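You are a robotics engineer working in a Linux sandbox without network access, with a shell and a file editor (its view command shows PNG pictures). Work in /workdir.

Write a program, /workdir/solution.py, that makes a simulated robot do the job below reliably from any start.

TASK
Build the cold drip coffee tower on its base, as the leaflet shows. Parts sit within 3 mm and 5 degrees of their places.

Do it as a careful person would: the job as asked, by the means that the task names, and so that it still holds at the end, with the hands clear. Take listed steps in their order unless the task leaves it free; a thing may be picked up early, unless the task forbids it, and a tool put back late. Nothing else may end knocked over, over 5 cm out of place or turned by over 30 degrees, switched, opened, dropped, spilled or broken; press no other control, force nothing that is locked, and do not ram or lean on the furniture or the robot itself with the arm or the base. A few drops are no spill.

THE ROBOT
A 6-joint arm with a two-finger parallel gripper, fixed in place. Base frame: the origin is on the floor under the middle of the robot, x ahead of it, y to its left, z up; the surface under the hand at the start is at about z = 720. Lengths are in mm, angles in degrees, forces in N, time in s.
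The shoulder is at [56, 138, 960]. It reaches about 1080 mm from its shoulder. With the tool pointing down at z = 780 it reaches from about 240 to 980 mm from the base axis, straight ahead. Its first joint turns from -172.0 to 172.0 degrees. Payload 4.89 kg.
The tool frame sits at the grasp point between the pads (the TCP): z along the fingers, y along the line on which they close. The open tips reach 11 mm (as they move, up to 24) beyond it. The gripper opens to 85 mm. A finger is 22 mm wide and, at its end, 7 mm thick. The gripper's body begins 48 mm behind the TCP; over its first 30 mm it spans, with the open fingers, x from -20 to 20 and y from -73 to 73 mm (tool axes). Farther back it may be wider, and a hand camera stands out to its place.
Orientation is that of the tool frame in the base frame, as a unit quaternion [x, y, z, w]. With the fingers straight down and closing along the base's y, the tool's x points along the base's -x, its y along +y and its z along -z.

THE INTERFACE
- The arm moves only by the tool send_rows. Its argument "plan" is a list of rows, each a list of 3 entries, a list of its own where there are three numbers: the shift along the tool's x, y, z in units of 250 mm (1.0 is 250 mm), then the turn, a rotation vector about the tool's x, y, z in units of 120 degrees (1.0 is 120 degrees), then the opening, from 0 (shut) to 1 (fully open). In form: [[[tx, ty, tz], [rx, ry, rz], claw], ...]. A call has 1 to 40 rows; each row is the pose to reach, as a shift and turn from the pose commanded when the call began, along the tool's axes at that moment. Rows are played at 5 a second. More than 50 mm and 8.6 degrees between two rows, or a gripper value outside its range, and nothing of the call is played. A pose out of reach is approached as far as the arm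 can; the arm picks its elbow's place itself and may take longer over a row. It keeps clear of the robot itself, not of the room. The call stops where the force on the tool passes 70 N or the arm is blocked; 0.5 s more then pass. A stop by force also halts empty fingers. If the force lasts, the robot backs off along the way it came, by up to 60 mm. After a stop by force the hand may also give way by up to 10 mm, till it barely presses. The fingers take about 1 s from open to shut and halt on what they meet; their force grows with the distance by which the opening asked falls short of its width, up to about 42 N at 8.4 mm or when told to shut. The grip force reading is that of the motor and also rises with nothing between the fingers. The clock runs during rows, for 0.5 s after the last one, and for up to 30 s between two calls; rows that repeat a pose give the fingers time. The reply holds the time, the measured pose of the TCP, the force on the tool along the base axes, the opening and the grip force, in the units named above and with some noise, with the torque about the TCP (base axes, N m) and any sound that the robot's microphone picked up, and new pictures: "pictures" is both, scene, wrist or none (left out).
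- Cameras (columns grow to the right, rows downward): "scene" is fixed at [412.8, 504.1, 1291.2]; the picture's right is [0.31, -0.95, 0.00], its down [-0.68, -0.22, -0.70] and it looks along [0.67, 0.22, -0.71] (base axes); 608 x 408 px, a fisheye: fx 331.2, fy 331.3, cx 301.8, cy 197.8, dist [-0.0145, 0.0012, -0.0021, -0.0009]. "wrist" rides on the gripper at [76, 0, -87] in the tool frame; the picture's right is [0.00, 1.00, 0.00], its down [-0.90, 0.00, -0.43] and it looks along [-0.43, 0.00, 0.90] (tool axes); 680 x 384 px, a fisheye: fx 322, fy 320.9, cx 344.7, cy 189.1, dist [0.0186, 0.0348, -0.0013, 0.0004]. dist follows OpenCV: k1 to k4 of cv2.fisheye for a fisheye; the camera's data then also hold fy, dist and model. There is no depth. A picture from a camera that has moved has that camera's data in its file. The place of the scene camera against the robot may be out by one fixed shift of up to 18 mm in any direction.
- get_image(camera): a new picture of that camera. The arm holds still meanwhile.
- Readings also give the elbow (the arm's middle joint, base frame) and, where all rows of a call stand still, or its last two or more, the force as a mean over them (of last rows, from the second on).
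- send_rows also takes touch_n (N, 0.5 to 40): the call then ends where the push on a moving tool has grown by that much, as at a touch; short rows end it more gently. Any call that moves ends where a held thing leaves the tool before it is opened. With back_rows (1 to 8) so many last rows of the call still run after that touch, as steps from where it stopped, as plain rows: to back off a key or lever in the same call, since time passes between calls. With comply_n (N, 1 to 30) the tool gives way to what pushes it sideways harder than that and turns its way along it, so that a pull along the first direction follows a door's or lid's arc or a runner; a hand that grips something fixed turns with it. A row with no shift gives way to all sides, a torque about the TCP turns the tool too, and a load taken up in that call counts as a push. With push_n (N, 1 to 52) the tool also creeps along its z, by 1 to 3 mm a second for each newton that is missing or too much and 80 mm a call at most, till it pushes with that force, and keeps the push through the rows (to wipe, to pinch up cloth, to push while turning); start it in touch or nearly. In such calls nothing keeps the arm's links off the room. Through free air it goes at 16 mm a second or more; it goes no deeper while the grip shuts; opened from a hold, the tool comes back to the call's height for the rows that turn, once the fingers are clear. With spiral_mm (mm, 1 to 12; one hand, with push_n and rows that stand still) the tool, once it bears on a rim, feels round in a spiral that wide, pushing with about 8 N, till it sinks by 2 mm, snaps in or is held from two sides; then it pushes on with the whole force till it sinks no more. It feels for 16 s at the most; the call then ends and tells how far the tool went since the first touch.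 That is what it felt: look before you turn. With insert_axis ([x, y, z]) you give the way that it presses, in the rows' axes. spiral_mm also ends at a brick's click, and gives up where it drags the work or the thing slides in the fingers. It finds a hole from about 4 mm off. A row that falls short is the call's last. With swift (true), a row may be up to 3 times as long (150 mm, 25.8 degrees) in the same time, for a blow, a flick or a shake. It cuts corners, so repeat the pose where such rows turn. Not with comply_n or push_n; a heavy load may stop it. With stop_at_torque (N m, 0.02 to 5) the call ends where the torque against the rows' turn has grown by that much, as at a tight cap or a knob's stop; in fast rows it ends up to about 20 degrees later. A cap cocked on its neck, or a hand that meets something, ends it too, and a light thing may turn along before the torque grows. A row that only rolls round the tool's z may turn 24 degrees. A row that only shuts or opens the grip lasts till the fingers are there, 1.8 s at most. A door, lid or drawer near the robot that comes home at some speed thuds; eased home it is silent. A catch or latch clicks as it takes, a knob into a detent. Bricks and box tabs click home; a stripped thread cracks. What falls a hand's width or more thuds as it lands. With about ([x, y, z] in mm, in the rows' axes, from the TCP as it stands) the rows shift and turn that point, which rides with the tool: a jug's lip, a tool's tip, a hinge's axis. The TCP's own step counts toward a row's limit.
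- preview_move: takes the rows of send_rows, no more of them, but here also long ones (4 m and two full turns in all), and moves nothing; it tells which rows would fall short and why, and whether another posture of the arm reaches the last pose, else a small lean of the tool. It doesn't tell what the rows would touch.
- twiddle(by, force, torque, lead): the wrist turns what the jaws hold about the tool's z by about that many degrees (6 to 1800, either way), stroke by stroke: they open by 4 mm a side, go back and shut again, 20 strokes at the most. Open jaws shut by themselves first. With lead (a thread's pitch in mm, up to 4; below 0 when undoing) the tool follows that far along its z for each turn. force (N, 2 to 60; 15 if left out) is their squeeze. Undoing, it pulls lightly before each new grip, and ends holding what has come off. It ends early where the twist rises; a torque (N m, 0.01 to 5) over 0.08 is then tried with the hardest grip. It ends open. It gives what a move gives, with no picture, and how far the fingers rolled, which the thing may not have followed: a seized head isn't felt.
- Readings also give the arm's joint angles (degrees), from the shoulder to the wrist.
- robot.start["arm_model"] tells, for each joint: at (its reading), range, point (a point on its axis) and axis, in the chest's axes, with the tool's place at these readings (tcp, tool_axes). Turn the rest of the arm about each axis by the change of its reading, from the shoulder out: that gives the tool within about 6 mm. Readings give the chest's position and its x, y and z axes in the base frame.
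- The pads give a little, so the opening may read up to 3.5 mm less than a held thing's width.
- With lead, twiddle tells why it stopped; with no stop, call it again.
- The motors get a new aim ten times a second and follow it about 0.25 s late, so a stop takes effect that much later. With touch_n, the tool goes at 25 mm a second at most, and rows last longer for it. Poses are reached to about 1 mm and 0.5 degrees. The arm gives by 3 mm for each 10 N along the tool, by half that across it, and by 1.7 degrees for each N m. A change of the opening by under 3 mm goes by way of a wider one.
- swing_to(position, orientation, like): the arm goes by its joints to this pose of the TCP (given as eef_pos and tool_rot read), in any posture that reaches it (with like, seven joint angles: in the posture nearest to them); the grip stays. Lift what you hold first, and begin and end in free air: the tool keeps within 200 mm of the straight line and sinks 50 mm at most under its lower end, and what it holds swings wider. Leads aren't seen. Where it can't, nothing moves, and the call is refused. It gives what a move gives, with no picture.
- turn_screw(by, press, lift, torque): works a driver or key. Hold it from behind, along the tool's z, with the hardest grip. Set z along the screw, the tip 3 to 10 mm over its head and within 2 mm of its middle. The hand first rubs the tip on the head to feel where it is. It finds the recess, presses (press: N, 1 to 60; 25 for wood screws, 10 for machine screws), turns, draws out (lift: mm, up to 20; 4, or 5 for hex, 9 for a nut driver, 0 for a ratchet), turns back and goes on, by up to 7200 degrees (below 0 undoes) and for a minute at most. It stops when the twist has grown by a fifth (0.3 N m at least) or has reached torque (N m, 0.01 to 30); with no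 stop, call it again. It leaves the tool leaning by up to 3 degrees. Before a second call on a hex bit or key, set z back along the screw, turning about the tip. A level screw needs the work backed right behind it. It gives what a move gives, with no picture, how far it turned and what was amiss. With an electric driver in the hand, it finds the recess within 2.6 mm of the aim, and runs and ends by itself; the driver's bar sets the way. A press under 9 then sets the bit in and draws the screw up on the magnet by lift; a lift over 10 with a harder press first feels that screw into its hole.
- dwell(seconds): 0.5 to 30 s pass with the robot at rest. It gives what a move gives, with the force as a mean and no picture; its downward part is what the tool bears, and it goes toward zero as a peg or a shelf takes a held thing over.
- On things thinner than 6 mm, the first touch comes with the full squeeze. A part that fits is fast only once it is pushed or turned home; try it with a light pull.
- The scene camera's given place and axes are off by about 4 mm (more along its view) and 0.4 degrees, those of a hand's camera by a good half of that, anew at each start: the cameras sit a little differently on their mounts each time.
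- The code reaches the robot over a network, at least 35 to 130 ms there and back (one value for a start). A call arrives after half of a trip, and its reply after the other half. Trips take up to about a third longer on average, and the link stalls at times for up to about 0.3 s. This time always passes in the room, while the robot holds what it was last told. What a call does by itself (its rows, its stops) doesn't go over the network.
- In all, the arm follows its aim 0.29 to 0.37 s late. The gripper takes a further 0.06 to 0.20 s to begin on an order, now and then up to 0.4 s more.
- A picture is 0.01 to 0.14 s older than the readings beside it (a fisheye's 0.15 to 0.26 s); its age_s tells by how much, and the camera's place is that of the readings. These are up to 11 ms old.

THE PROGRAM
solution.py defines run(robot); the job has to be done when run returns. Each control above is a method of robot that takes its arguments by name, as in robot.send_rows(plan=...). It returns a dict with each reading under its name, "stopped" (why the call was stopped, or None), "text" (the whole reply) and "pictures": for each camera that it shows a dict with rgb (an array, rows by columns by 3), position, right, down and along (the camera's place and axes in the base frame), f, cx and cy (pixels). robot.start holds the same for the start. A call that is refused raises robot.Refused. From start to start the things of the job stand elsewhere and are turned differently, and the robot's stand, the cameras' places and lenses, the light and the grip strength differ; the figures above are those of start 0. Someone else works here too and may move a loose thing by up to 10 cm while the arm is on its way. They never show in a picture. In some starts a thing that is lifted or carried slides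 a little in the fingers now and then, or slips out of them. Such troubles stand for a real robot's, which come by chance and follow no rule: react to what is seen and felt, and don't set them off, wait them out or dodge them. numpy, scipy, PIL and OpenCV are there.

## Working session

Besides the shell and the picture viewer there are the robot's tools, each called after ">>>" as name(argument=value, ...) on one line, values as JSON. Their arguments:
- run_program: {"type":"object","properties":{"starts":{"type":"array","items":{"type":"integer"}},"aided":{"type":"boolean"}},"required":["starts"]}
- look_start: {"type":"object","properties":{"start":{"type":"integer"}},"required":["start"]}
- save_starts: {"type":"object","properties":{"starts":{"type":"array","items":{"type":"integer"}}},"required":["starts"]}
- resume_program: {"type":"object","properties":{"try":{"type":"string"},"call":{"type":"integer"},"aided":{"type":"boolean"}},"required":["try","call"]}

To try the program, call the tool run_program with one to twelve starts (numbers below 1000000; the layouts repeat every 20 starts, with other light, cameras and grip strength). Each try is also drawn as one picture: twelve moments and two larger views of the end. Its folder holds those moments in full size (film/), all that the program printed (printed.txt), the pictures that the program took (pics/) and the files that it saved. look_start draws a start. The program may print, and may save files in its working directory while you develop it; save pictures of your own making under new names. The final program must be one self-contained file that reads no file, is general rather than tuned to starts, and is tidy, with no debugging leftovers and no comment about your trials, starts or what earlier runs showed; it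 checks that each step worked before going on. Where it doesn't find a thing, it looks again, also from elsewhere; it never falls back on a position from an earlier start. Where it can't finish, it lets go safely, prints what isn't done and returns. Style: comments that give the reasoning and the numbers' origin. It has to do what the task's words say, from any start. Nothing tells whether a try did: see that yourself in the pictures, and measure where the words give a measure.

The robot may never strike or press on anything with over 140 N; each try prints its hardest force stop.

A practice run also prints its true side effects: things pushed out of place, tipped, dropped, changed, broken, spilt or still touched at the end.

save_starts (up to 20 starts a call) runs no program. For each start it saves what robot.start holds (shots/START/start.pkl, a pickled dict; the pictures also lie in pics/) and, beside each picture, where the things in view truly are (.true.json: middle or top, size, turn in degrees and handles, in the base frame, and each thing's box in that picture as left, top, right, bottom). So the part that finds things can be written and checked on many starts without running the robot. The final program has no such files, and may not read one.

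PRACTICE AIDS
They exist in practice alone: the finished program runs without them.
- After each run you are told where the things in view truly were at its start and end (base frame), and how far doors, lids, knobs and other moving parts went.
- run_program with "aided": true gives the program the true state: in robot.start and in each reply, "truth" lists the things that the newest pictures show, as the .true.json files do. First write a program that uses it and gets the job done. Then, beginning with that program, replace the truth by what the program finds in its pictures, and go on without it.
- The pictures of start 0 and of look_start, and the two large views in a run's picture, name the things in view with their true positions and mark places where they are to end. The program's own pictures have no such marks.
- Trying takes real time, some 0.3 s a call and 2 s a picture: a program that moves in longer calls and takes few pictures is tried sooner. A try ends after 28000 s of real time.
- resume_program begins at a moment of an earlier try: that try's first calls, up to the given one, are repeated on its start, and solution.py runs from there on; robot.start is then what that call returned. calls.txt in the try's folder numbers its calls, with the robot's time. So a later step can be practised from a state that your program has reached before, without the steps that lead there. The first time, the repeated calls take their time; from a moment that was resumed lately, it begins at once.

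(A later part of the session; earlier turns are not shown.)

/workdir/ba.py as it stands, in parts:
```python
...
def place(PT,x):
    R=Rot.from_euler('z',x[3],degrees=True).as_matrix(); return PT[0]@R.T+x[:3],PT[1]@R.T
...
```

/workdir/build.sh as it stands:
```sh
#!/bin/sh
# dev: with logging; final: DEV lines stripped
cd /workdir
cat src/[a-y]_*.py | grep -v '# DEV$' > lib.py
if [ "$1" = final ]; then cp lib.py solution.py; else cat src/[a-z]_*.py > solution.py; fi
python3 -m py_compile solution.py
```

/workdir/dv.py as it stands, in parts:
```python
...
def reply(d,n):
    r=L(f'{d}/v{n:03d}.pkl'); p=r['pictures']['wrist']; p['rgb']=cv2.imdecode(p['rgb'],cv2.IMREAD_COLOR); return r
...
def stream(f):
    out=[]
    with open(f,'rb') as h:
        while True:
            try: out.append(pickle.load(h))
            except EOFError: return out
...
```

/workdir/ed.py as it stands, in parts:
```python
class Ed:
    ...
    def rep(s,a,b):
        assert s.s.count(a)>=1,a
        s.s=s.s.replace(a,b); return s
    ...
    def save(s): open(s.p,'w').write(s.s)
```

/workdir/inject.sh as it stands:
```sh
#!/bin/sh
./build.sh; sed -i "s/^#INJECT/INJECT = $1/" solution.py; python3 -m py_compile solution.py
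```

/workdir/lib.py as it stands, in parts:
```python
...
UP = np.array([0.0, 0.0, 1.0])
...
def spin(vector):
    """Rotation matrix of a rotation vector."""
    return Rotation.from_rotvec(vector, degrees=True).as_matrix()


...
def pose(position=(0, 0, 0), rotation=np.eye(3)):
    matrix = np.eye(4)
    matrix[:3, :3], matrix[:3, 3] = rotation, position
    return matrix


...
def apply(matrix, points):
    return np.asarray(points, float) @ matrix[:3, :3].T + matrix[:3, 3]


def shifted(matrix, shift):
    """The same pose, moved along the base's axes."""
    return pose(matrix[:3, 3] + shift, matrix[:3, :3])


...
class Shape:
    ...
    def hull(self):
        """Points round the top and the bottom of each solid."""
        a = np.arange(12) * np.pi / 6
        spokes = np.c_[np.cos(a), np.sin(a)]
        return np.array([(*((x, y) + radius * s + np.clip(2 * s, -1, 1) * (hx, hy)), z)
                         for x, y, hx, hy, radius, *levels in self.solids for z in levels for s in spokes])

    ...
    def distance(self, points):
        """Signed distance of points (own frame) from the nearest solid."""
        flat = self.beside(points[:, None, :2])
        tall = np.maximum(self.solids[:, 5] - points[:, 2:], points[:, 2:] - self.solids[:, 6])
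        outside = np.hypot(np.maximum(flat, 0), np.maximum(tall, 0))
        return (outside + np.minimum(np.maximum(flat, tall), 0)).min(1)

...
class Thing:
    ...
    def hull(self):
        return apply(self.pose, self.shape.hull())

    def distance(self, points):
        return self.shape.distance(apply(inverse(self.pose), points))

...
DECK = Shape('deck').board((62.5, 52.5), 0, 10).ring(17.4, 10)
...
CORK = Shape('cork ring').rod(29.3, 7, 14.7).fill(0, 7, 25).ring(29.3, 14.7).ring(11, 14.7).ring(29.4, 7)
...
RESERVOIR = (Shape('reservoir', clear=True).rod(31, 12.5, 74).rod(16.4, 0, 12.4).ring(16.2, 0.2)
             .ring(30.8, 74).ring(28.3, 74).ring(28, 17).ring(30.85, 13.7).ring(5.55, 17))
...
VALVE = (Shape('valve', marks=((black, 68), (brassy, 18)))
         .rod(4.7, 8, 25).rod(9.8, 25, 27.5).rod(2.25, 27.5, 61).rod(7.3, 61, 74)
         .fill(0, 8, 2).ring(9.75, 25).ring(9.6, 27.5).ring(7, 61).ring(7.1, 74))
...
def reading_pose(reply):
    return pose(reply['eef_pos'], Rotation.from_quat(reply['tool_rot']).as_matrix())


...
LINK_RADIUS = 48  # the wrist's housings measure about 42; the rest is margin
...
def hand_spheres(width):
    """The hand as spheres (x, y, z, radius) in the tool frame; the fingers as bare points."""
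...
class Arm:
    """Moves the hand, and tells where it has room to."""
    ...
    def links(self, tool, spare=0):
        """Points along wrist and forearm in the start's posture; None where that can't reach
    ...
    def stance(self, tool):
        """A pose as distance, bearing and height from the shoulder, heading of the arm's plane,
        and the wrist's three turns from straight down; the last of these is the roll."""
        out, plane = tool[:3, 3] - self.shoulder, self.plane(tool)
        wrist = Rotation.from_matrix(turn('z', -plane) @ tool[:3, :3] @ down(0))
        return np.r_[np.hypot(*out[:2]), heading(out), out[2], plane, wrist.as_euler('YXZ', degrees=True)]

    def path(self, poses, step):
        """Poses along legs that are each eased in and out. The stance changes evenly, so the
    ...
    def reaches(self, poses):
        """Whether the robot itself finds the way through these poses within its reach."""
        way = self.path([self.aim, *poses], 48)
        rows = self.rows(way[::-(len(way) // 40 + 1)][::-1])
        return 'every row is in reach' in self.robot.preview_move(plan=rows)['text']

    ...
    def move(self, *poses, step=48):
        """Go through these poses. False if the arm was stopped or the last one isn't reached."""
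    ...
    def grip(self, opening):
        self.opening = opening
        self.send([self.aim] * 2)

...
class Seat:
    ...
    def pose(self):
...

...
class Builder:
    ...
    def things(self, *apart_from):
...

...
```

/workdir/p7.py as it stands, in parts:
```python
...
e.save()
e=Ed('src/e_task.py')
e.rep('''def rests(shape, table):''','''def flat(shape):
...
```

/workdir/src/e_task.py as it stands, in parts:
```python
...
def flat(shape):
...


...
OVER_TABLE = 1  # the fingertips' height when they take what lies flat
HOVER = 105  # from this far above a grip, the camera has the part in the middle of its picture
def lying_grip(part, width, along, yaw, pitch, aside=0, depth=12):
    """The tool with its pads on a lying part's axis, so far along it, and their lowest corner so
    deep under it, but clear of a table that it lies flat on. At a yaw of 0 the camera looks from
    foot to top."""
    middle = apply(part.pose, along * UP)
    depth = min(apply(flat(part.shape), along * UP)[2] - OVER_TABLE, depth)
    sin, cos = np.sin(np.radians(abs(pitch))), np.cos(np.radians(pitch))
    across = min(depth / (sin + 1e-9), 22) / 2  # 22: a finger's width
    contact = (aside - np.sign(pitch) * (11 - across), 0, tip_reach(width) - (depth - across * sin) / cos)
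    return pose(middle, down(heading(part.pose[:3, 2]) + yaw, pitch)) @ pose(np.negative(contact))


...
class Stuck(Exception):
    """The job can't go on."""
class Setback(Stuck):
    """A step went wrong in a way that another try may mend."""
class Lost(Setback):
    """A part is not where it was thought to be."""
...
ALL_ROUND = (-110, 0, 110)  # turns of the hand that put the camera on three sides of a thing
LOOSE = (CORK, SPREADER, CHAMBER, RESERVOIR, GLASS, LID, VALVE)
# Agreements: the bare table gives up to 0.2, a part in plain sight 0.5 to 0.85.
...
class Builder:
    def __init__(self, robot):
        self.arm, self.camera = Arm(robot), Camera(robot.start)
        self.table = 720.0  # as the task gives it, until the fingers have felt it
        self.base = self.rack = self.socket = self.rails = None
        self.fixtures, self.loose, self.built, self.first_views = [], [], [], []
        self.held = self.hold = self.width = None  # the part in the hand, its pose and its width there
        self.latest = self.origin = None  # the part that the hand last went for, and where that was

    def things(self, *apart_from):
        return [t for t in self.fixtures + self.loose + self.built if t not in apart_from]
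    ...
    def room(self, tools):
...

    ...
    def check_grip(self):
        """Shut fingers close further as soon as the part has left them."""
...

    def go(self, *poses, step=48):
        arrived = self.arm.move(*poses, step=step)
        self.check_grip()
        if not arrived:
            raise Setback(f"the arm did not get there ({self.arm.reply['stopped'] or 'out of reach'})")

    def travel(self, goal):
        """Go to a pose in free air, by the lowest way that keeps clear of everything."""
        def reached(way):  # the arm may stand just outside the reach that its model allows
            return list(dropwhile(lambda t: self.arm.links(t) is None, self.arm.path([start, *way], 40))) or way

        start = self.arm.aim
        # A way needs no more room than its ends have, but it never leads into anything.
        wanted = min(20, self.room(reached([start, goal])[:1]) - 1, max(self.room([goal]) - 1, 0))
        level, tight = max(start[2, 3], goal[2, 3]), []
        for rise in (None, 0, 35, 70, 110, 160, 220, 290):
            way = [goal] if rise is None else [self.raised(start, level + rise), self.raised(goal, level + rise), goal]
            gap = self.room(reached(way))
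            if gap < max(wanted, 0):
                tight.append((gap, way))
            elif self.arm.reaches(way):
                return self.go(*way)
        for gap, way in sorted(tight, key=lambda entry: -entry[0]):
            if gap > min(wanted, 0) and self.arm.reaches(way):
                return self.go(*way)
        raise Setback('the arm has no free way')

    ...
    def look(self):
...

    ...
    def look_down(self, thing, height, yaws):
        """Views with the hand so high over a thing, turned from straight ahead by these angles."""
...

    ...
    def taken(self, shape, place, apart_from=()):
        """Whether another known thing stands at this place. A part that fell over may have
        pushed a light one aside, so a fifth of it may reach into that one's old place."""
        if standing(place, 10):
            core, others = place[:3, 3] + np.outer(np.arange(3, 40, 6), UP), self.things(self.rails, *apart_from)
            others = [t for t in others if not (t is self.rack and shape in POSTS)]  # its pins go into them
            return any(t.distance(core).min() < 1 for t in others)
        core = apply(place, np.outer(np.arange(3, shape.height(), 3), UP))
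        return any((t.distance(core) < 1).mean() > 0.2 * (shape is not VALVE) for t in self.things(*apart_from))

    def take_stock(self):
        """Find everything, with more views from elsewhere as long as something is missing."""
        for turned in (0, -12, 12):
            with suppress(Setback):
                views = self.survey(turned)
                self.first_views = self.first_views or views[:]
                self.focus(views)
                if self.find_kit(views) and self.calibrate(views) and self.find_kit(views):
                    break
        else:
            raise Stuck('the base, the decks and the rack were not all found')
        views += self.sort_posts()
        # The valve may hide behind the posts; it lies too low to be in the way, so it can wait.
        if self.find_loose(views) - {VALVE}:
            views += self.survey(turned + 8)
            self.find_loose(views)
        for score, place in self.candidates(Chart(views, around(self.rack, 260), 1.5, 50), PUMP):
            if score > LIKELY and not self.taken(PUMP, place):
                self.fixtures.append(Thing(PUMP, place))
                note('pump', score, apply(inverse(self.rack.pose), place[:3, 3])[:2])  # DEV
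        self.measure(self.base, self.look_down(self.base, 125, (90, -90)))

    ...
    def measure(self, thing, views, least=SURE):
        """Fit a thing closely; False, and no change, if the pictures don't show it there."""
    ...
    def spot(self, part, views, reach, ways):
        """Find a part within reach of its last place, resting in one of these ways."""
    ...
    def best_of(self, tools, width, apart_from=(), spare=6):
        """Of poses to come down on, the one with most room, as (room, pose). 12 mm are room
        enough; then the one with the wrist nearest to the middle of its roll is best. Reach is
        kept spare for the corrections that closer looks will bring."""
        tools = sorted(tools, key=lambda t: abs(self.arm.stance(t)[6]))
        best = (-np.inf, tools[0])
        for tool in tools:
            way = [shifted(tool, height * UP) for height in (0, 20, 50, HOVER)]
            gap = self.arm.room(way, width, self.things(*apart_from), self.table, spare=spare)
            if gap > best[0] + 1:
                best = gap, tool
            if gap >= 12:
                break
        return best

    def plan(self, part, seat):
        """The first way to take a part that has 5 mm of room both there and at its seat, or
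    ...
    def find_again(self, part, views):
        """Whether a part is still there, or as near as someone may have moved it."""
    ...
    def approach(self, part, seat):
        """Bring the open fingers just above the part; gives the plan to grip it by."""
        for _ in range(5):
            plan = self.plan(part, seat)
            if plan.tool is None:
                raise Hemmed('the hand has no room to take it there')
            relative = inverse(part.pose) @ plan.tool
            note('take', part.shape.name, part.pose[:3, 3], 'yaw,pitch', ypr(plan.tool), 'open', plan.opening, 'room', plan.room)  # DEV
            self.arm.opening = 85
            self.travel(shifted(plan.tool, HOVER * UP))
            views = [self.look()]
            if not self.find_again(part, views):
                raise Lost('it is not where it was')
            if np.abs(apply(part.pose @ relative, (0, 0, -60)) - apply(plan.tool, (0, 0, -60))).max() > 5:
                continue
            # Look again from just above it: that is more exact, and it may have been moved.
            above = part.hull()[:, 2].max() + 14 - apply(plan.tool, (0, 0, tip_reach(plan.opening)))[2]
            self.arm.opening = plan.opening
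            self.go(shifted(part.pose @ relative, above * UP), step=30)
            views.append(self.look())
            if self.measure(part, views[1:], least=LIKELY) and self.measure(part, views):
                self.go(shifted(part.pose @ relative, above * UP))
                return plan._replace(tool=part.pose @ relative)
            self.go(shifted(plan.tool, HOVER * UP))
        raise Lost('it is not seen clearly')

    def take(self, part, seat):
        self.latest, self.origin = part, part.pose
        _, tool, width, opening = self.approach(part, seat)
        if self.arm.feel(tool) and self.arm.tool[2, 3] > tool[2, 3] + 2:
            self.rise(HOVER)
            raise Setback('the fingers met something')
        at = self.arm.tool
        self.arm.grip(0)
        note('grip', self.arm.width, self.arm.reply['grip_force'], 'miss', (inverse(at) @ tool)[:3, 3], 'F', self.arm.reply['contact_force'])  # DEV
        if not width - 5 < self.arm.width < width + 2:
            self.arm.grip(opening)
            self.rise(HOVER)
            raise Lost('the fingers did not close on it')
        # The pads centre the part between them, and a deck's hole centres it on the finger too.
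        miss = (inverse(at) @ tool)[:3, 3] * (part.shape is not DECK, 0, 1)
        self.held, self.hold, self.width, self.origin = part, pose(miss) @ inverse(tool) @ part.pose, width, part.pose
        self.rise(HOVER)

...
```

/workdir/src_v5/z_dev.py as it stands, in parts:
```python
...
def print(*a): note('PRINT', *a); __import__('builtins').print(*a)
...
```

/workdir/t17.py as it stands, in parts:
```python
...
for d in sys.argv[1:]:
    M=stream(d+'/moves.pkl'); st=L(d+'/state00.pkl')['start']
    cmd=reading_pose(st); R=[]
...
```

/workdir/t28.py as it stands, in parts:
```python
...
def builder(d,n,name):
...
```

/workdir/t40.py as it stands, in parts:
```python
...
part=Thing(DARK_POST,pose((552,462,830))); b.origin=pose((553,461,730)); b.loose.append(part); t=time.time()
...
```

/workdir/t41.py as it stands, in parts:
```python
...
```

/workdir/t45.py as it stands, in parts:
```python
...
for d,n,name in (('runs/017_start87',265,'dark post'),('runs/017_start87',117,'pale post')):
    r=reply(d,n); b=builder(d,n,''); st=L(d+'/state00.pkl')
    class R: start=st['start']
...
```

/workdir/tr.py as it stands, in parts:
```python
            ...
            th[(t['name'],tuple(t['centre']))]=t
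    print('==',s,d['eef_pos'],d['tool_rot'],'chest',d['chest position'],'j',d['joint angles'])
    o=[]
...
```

View /workdir/v/a.png

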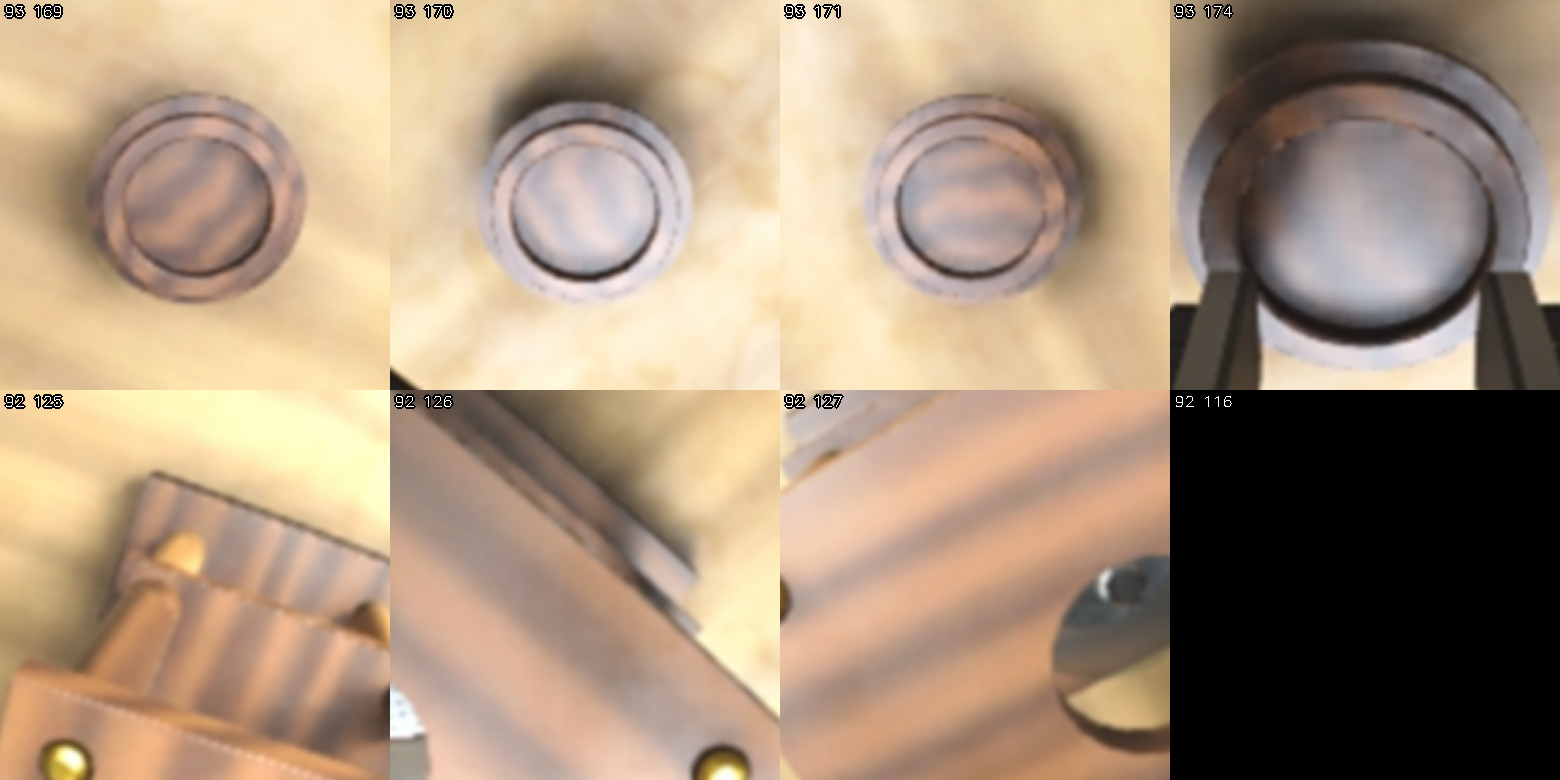

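```bash
cd /workdir; cat > t48.py <<'E'
from t28 import *
d='runs/018_start92'; M=stream(d+'/moves.pkl'); b=builder(d,127,''); st=L(d+'/state00.pkl')
class R: start=st['start']
arm=Arm(R)
ks=[k for k,(a,r) in enumerate(M) if r['stopped'] and 'passed its limit' in r['stopped']]
tower=[t for t in b.things() if np.linalg.norm(t.pose[:2,3]-(518,76))<80 and t.shape is not RESERVOIR]
print([t.shape.name for t in tower])
for k in ks[:2]:
    a,r=M[k]; start=reading_pose(M[k-1][1]); row=int(r['stopped'].split('row ')[1].split(':')[0])
    print('stop',row,len(a['plan']),r['eef_pos'],r['contact_force'],r['torque'],r['joint angles'],r['elbow'],r['text'][:300].replace('\n',' '))
    for i in range(max(row-7,0),min(row+2,len(a['plan']))):
        t,rv,c=a['plan'][i]; P=start@pose(np.array(t)*250,spin(np.array(rv)*120))
        H=hand_spheres(85); lk=arm.links(P)
        gh=np.min([t.distance(apply(P,H[:,:3]))-H[:,3] for t in tower],0); gl=np.min([t.distance(lk)-LINK_RADIUS for t in tower],0)
        top=[t for t in tower if t.shape is DECK][-1]
        print(i+1,P[:3,3],arm.stance(P)[4:].round(),'hand %.0f'%gh.min(),H[gh.argmin()],'link %.0f'%gl.min(),gl.argmin())
E
python3 t48.py
```

```text
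['base', 'catch glass', 'cork ring', 'pale post', 'pale post', 'pale post', 'pale post', 'deck', 'coffee chamber', 'drip spreader', 'dark post', 'dark post', 'dark post', 'dark post', 'deck']
stop 26 26 [549.0, 149.0, 951.0] [-0.3, -0.4, 3.0] [-0.09, -0.08, 0.0] [12.0, 23.4, 0.0, 89.7, 84.5, 111.8, 151.8] [223.0, 40.3, 1348.9] t: 1118.0 eef_pos: [549.0, 149.0, 951.0] tool_rot: [0.877, 0.371, -0.266, 0.148] contact_force: [-0.3, -0.4, 3.0] torque: [-0.09, -0.08, 0.0] width: 86.2 grip_force: 0.0 joint angles: [12.0, 23.4, 0.0, 89.7, 84.5, 111.8, 151.8] elbow: [223.0, 40.3, 1348.9] joints allow a turn about the tool's z of: 
20 [ 542.18  147.51 1064.79] [  30.  -20. -150.] hand 101 [11.  42.5 11.1  0. ] link 253 0
21 [ 542.1   147.47 1028.29] [  30.  -20. -150.] hand 64 [11.  49.5 11.1  0. ] link 220 0
22 [542.02 147.43 986.46] [  30.  -20. -150.] hand 23 [11.  49.5 11.1  0. ] link 183 0
23 [541.93 147.39 944.63] [  30.  -20. -150.] hand -3 [-11.   49.5  11.1   0. ] link 149 0
24 [541.86 147.35 908.14] [  30.  -20. -150.] hand 12 [ -5.   61.5 -43.9  14. ] link 121 0
25 [541.81 147.32 882.32] [  30.  -20. -150.] hand 12 [-11.   54.   -1.9   0. ] link 104 0
26 [541.79 147.31 872.53] [  30.  -20. -150.] hand 12 [-11.   54.   -1.9   0. ] link 98 0
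stop 12 12 [547.6, 151.0, 954.1] [0.7, 1.0, 5.1] [-0.19, -0.13, 0.04] [11.9, 23.1, 0.0, 89.5, 84.0, 111.1, 151.5] [224.4, 39.1, 1351.1] t: 1126.2 eef_pos: [547.6, 151.0, 954.1] tool_rot: [0.878, 0.372, -0.267, 0.141] contact_force: [0.7, 1.0, 5.1] torque: [-0.19, -0.13, 0.04] width: 86.0 grip_force: 0.1 joint angles: [11.9, 23.1, 0.0, 89.5, 84.0, 111.1, 151.5] elbow: [224.4, 39.1, 1351.1] joints allow a turn about the tool's z of: [
6 [ 543.5   146.42 1080.84] [  30.  -19. -149.] hand 116 [11.  49.5 11.1  0. ] link 268 0
7 [ 543.29  146.65 1049.41] [  30.  -19. -149.] hand 85 [11.  49.5 11.1  0. ] link 239 0
8 [ 543.    146.96 1006.43] [  30.  -19. -149.] hand 42 [11.  49.5 11.1  0. ] link 201 0
9 [542.68 147.3  959.59] [  30.  -19. -149.] hand 1 [ 0.  49.5 11.1  0. ] link 161 0
10 [542.39 147.61 916.61] [  30.  -19. -149.] hand 7 [-11.   54.  -14.9   0. ] link 127 0
11 [542.18 147.84 885.18] [  30.  -19. -149.] hand 12 [-11.   54.   -1.9   0. ] link 106 0
12 [542.1  147.93 872.99] [  30.  -19. -149.] hand 13 [-11.   54.   -1.9   0. ] link 98 0
```

View /workdir/runs/018_start92/film.png

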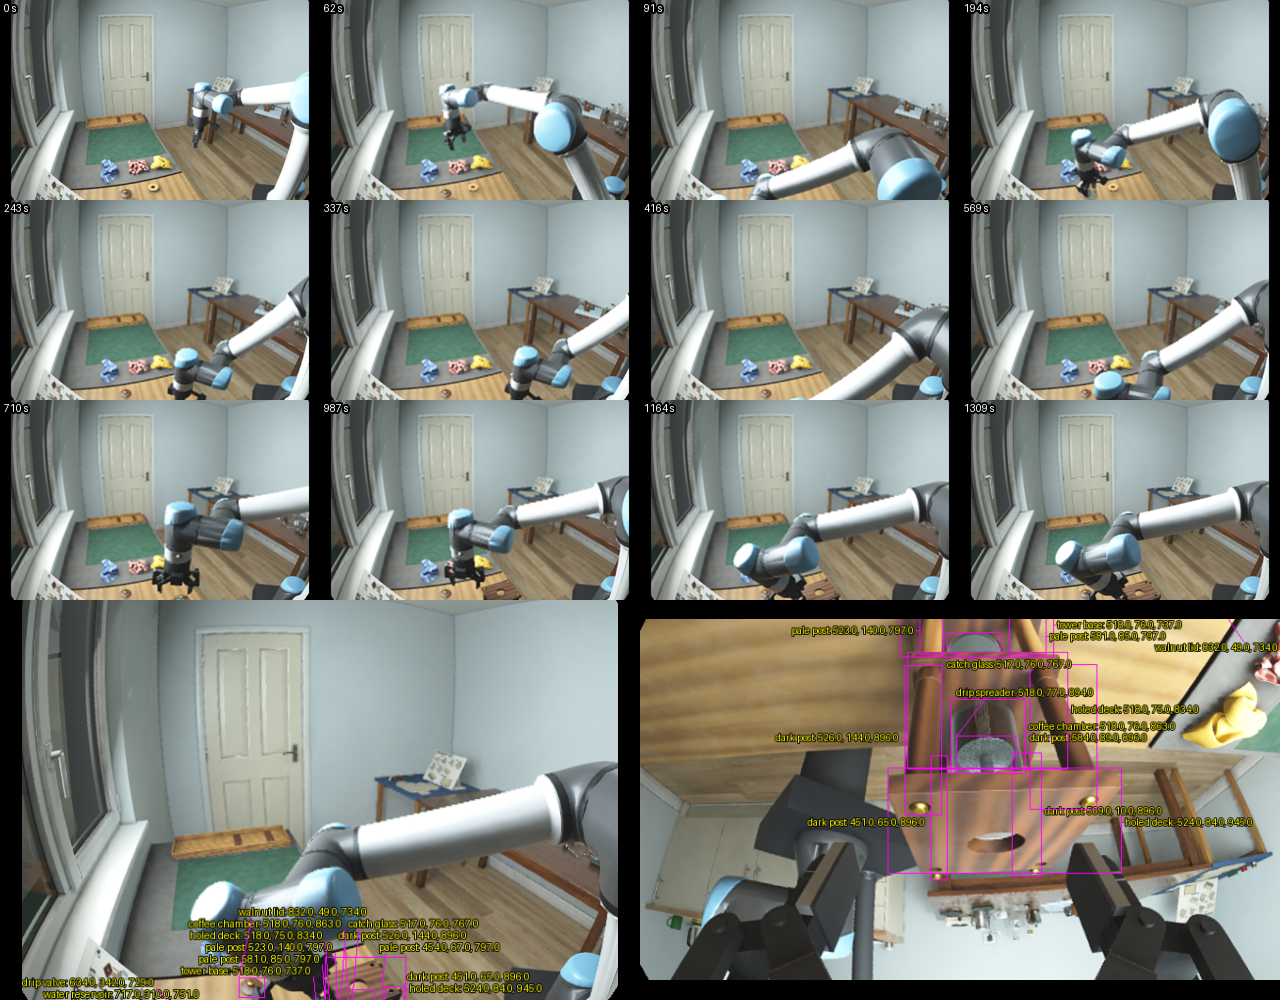

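```bash
cd /workdir; sed -n 83,121p src/b_parts.py; grep -h STOP runs/01[0-4]*/log.txt | cut -d' ' -f3- | sed -E 's/[0-9]+/N/g' | sort | uniq -c | cut -c1-220
```

```text
    def girth(self):
        """How far the thing reaches out from its axis."""
        return np.hypot(*self.points[:, :2].T).max()

    def height(self):
        return self.solids[:, 6].max()

    def middle(self):
        return self.height() / 2 * UP

    def hull(self):
        """Points round the top and the bottom of each solid."""
        a = np.arange(12) * np.pi / 6
        spokes = np.c_[np.cos(a), np.sin(a)]
        return np.array([(*((x, y) + radius * s + np.clip(2 * s, -1, 1) * (hx, hy)), z)
                         for x, y, hx, hy, radius, *levels in self.solids for z in levels for s in spokes])

    def beside(self, flat):
        """Signed distance from each solid's footprint; flat is points x solids x 2."""
        d = np.abs(flat - self.solids[:, :2]) - self.solids[:, 2:4]
        return np.linalg.norm(np.maximum(d, 0), axis=-1) + np.minimum(d.max(-1), 0) - self.solids[:, 4]

    def distance(self, points):
        """Signed distance of points (own frame) from the nearest solid."""
        flat = self.beside(points[:, None, :2])
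        tall = np.maximum(self.solids[:, 5] - points[:, 2:], points[:, 2:] - self.solids[:, 6])
        outside = np.hypot(np.maximum(flat, 0), np.maximum(tall, 0))
        return (outside + np.minimum(np.maximum(flat, tall), 0)).min(1)

    def hides(self, eye, points, grow):
        """Which sight lines pass through the solids, these grown by so many mm."""
        start, way = points[:, None], (eye - points)[:, None] + 1e-9
        levels = [(self.solids[:, k] + g - start[..., 2]) / way[..., 2] for k, g in ((5, -grow), (6, grow))]
        first, last = np.clip(np.minimum(*levels), 0, 1), np.clip(np.maximum(*levels), 0, 1)
        nearest = ((self.solids[:, :2] - start[..., :2]) * way[..., :2]).sum(-1) / (way[..., :2] ** 2).sum(-1)
        gap = np.min([self.beside(start[..., :2] + way[..., :2] * t[..., None])
                      for t in (first, np.clip(nearest, first, last), last)], 0)
        return ((gap < grow) & (last > first)).any(1)

      1 STOP stopped in row N: the force on the tool passed its limit at N N (the readings are from after the stop); the commanded pose is now the measured one
      7 STOP stopped in row N: the held thing left the tool; the commanded pose is now the measured one
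```

```bash
cd /workdir; grep -l 'passed its limit' runs/*/log.txt; f=$(grep -l 'passed its limit' runs/01[0-4]*/log.txt); grep -B5 -A1 'STOP.*passed its' $f | cut -c1-190; grep -h 'MISS' runs/01[3-8]*/log.txt | awk '{print int($4)}' | sort -n | uniq -c | tr '\n' ' '
```

```text
runs/014_start73/log.txt
runs/018_start92/log.txt
[442 v113]  fit valve 2 0.60 moved [-0.  0. -0.] [ 0. -0. -0.] 
[445 v113] grip 15.10 26.80 miss [-0.1  0.6 -0.4] F [0.3, 0.0, 0.2]
[446 v113] put 41.51 [80.6  0.3]
[449 v114]   follow valve k0.52 m0.62 [-0.3  0.4  1.4 -0.  -4.1  0. ] kept [ 0.5  0.3 -0.  -0.   0.8  0. ]
[449 v114] hold 0.62 [-0.3  0.4  1.4 -0.  -4.1  0. ] w 14.30 
[451 v114] STOP stopped in row 7: the force on the tool passed its limit at 70 N (the readings are from after the stop); the commanded pose is now the measured one
[451 v114] down 3 [0. 0.] short -0.19 at [ 0.8 -0.5] F [1.2, 1.0, 0.0] True
    172 3      30 4       4 5       1 6       1 7       3 11 
```

```bash
cd /workdir; cat > p8.py <<'E'
from ed import Ed
e=Ed('src/e_task.py')
e.rep('''deep under it, but clear of a table that it lies flat on. At a yaw of 0 the camera looks from
    foot to top."""
    middle = apply(part.pose, along * UP)
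    depth = min(apply(flat(part.shape), along * UP)[2] - OVER_TABLE, depth)''','''deep under it, but over the table, both as it lies and when it is laid flat. At a yaw of 0 the
    camera looks from foot to top."""
    middle = apply(part.pose, along * UP)
    height = min(middle[2] - part.hull()[:, 2].min(), apply(flat(part.shape), along * UP)[2])
    depth = min(height - OVER_TABLE, depth)''')
e.rep('''        self.latest = self.origin = None  # the part that the hand last went for, and where that was
''','''        self.latest = self.origin = None  # the part that the hand last went for, and where that was
        self.knocks = 0
''')
e.rep('''        arrived = self.arm.move(*poses, step=step)
        self.check_grip()
        if not arrived:
            raise Setback(f"the arm did not get there ({self.arm.reply['stopped'] or 'out of reach'})")
''','''        """Move. A knock means that things are not as they seem: look again, and go slowly
        from then on. A second one ends the job."""
        arrived = self.arm.move(*poses, step=min(step, 12) if self.knocks else step)
        self.check_grip()
        if self.arm.reply['stopped']:
            self.knocks += 1
            raise (Lost if self.knocks == 1 else Stuck)('the arm met something unforeseen')
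        if not arrived:
            raise Setback('the arm did not get there')
''')
e.rep('''self.arm.path([start, *way], 40))) or way''','''self.arm.path([start, *way], FINE))) or way''')
e.rep('''                return self.go(*way)
        for gap, way in sorted(tight, key=lambda entry: -entry[0]):
            if gap > min(wanted, 0) and self.arm.reaches(way):
                return self.go(*way)''','''                return self.go(*way, step=48 if gap > 8 else 24)
        for gap, way in sorted(tight, key=lambda entry: -entry[0]):
            if gap > min(wanted, 0) and self.arm.reaches(way):
                return self.go(*way, step=24)''')
e.rep('''LOOSE = (CORK''','''FINE = 9  # poses along a way are checked this far apart, so no finger skips the 10 mm of a deck
LOOSE = (CORK''')
e.rep('''        for tool in tools:
            way = [shifted(tool, height * UP) for height in (0, 20, 50, HOVER)]
            gap = self.arm.room(way, width, self.things(*apart_from), self.table, spare=spare)
            if gap > best[0] + 1:
                best = gap, tool
''','''        for tool in tools:
            for heights in (0, HOVER), np.arange(0, HOVER + FINE, FINE):  # the ends alone rule most out
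                way = [shifted(tool, height * UP) for height in heights]
                gap = self.arm.room(way, width, self.things(*apart_from), self.table, spare=spare)
                if gap <= best[0] + 1:
                    break
            else:
                best = gap, tool
''')
e.rep('''            self.arm.opening = 85
            self.travel(shifted(plan.tool, HOVER * UP))
            views = [self.look()]''','''            hover, self.arm.opening = shifted(plan.tool, HOVER * UP), 85  # open fingers hide least
            if self.room([hover]) < min(plan.room, 10):
                self.arm.grip(plan.opening)
            self.travel(hover)
            views = [self.look()]''')
e.rep('''            self.go(shifted(plan.tool, HOVER * UP))
        raise Lost('it is not seen clearly')''','''            self.go(hover)
        raise Lost('it is not seen clearly')''')
e.rep("raise Setback('the fingers met something')","raise Lost('the fingers met something')")
e.rep('''        core = apply(place, np.outer(np.arange(3, shape.height(), 3), UP))
        return any((t.distance(core) < 1).mean() > 0.2 * (shape is not VALVE) for t in self.things(*apart_from))''',
'''        axis = np.outer(np.arange(3, shape.height(), 3), UP)
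        core, flesh = apply(place, axis), -shape.distance(axis)
        return (any((t.distance(core) < 1).mean() > 0.2 * (shape is not VALVE) for t in self.things(*apart_from))
                or any((t.distance(core) < flesh - 8).any() for t in self.built))''')
e.rep('''so a fifth of it may reach into that one's old place."""''','''so a fifth of it may reach into that one's old place; the tower
        gives no way, though."""''')
e.rep('''                with suppress(Setback):
                    if self.spot(part, self.look_down(part, 170, ALL_ROUND), 40, ways):
                        return
        finally:
            self.loose.append(part)
        raise Stuck(f'the {part.shape.name} is nowhere to be seen')
''','''                with suppress(Setback):
                    views = self.look_down(part, 170, ALL_ROUND)
                    if self.spot(part, views, 40, ways):
                        break
            else:
                raise Stuck(f'the {part.shape.name} is nowhere to be seen')
        finally:
            self.loose.append(part)
        for other in self.loose[:-1]:  # it may have pushed its neighbours, or they were moved
            if other.distance(part.hull()).min() < 90 and not self.measure(other, views):
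                self.find_again(other, views)
''')
e.save()
E
python3 p8.py && ./build.sh && (timeout 280 python3 t41.py 1 8 | cut -c1-200) & sleep 3; (timeout 280 python3 fake2.py 1 10 "[0,7,8,14,15,10]" | cut -c1-200); wait; python3 t40.py | tail -3; cat t40.py
```

```text
start67 14 reservoir low 0 tilt 90 gap 78 ['p45 gap50'] ok t1
start64 10 dark post low 0 tilt 78 gap -0 ['p-35 gap6'] ok t1
start72 8 drip spreader low -0 tilt 115 gap 29 ['p-45 gap11'] ok t1
start69 10 dark post low 10 tilt 90 gap 0 ['p-35 gap2', 'p45 gap21'] ok t6
start68 0 catch glass low -0 tilt 90 gap 4 ['p45 gap8'] ok t1
start72 14 reservoir low 0 tilt 41 gap 71 ['p0 gap13', 'p45 gap34'] ok t3
start64 14 reservoir low -0 tilt 41 gap 67 ['p45 gap14'] ok t1
start61 10 dark post low 10 tilt 90 gap 0 ['p0 gap2', 'p35 gap17'] ok t8
start68 0 catch glass low 0 tilt 90 gap 0 ['p45 gap5'] ok t1
start67 tilt 28 ['p35 gap7', 'p0 gap12'] ok t3
start67 tilt 28 ['ROOM', 'p-26 gap10', 'p45 gap14', 'p0 gap12'] ok t27
start75 tilt 83 ['p-20 gap6', 'p45 gap22', 'p0 gap13'] ok t4
start64 tilt 90 ['p0 gap3', 'p45 gap21', 'p0 gap12'] ok t6
start71 tilt 28 ['p-20 gap1', 'p35 gap13', 'p0 gap14'] ok t7
start72 tilt 83 ['p-20 gap7', 'p45 gap21', 'p0 gap13'] ok t6
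start72 tilt 28 ['p-35 gap3', 'p0 gap13'] ok t22
start69 tilt 90 ['ROOM', 'p0 gap35', 'p-20 gap1', 'p45 gap9', 'p0 gap16'] ok t45
[540.13 475.29 789.82] 20.79070441521778 17.305386543273926 True True [541.24 474.6  786.22]
True [519. 482. 734.] True [519.04 482.11 732.63] 86.43616227224007
from t39 import *
import fake2
# replay: seek on recorded views
d='runs/016_start76'; V,b=setup(d,[114,115]); b.loose=[t for t in b.fixtures if t.shape in POSTS]; b.fixtures=[t for t in b.fixtures if t.shape not in POSTS]
calls=iter([[114,115],[125,126]]); b.look_down=lambda *a:load(d,next(calls)); b.relocate=lambda t:load(d,[114,115])
part=Thing(DARK_POST,pose((552,462,830))); b.origin=pose((553,461,730)); b.loose.append(part); t=time.time()
lib.rests=lambda s,z,r=lib.rests:r(s,z)[:4]
b.seek(part); print(part.middle(),angle_between(part.pose[:3,2],UP),time.time()-t, b.find_again(part,load(d,[126])), b.measure(part,load(d,[125,126])),part.middle())
d='runs/016_start81'; V,b=setup(d,[113,114]); part=Thing(DARK_POST,pose((519,482,734),turn('z',38)@turn('y',87))@pose((0,0,-56.5))); b.loose=[part]
print(b.find_again(part,V[:1]),part.middle(),b.measure(part,V),part.middle(),angle_between(part.pose[:3,2],UP))
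```

```bash
cd /workdir; grep '^INJECT = {' runs/017_start82/solution.py; ./inject.sh "$(grep '^INJECT = {' runs/017_start82/solution.py | cut -d= -f2)"; grep -n '^INJECT' solution.py
```

```text
INJECT = {'pale post':.55,'dark post':.55,'catch glass':1,'coffee chamber':1,'reservoir':1,'valve':1,'drip spreader':.7,'cork ring':.4,'lid':.4,'deck':.3}
1804:INJECT = None
1805:INJECT =  {'pale post':.55,'dark post':.55,'catch glass':1,'coffee chamber':1,'reservoir':1,'valve':1,'drip spreader':.7,'cork ring':.4,'lid':.4,'deck':.3}
```

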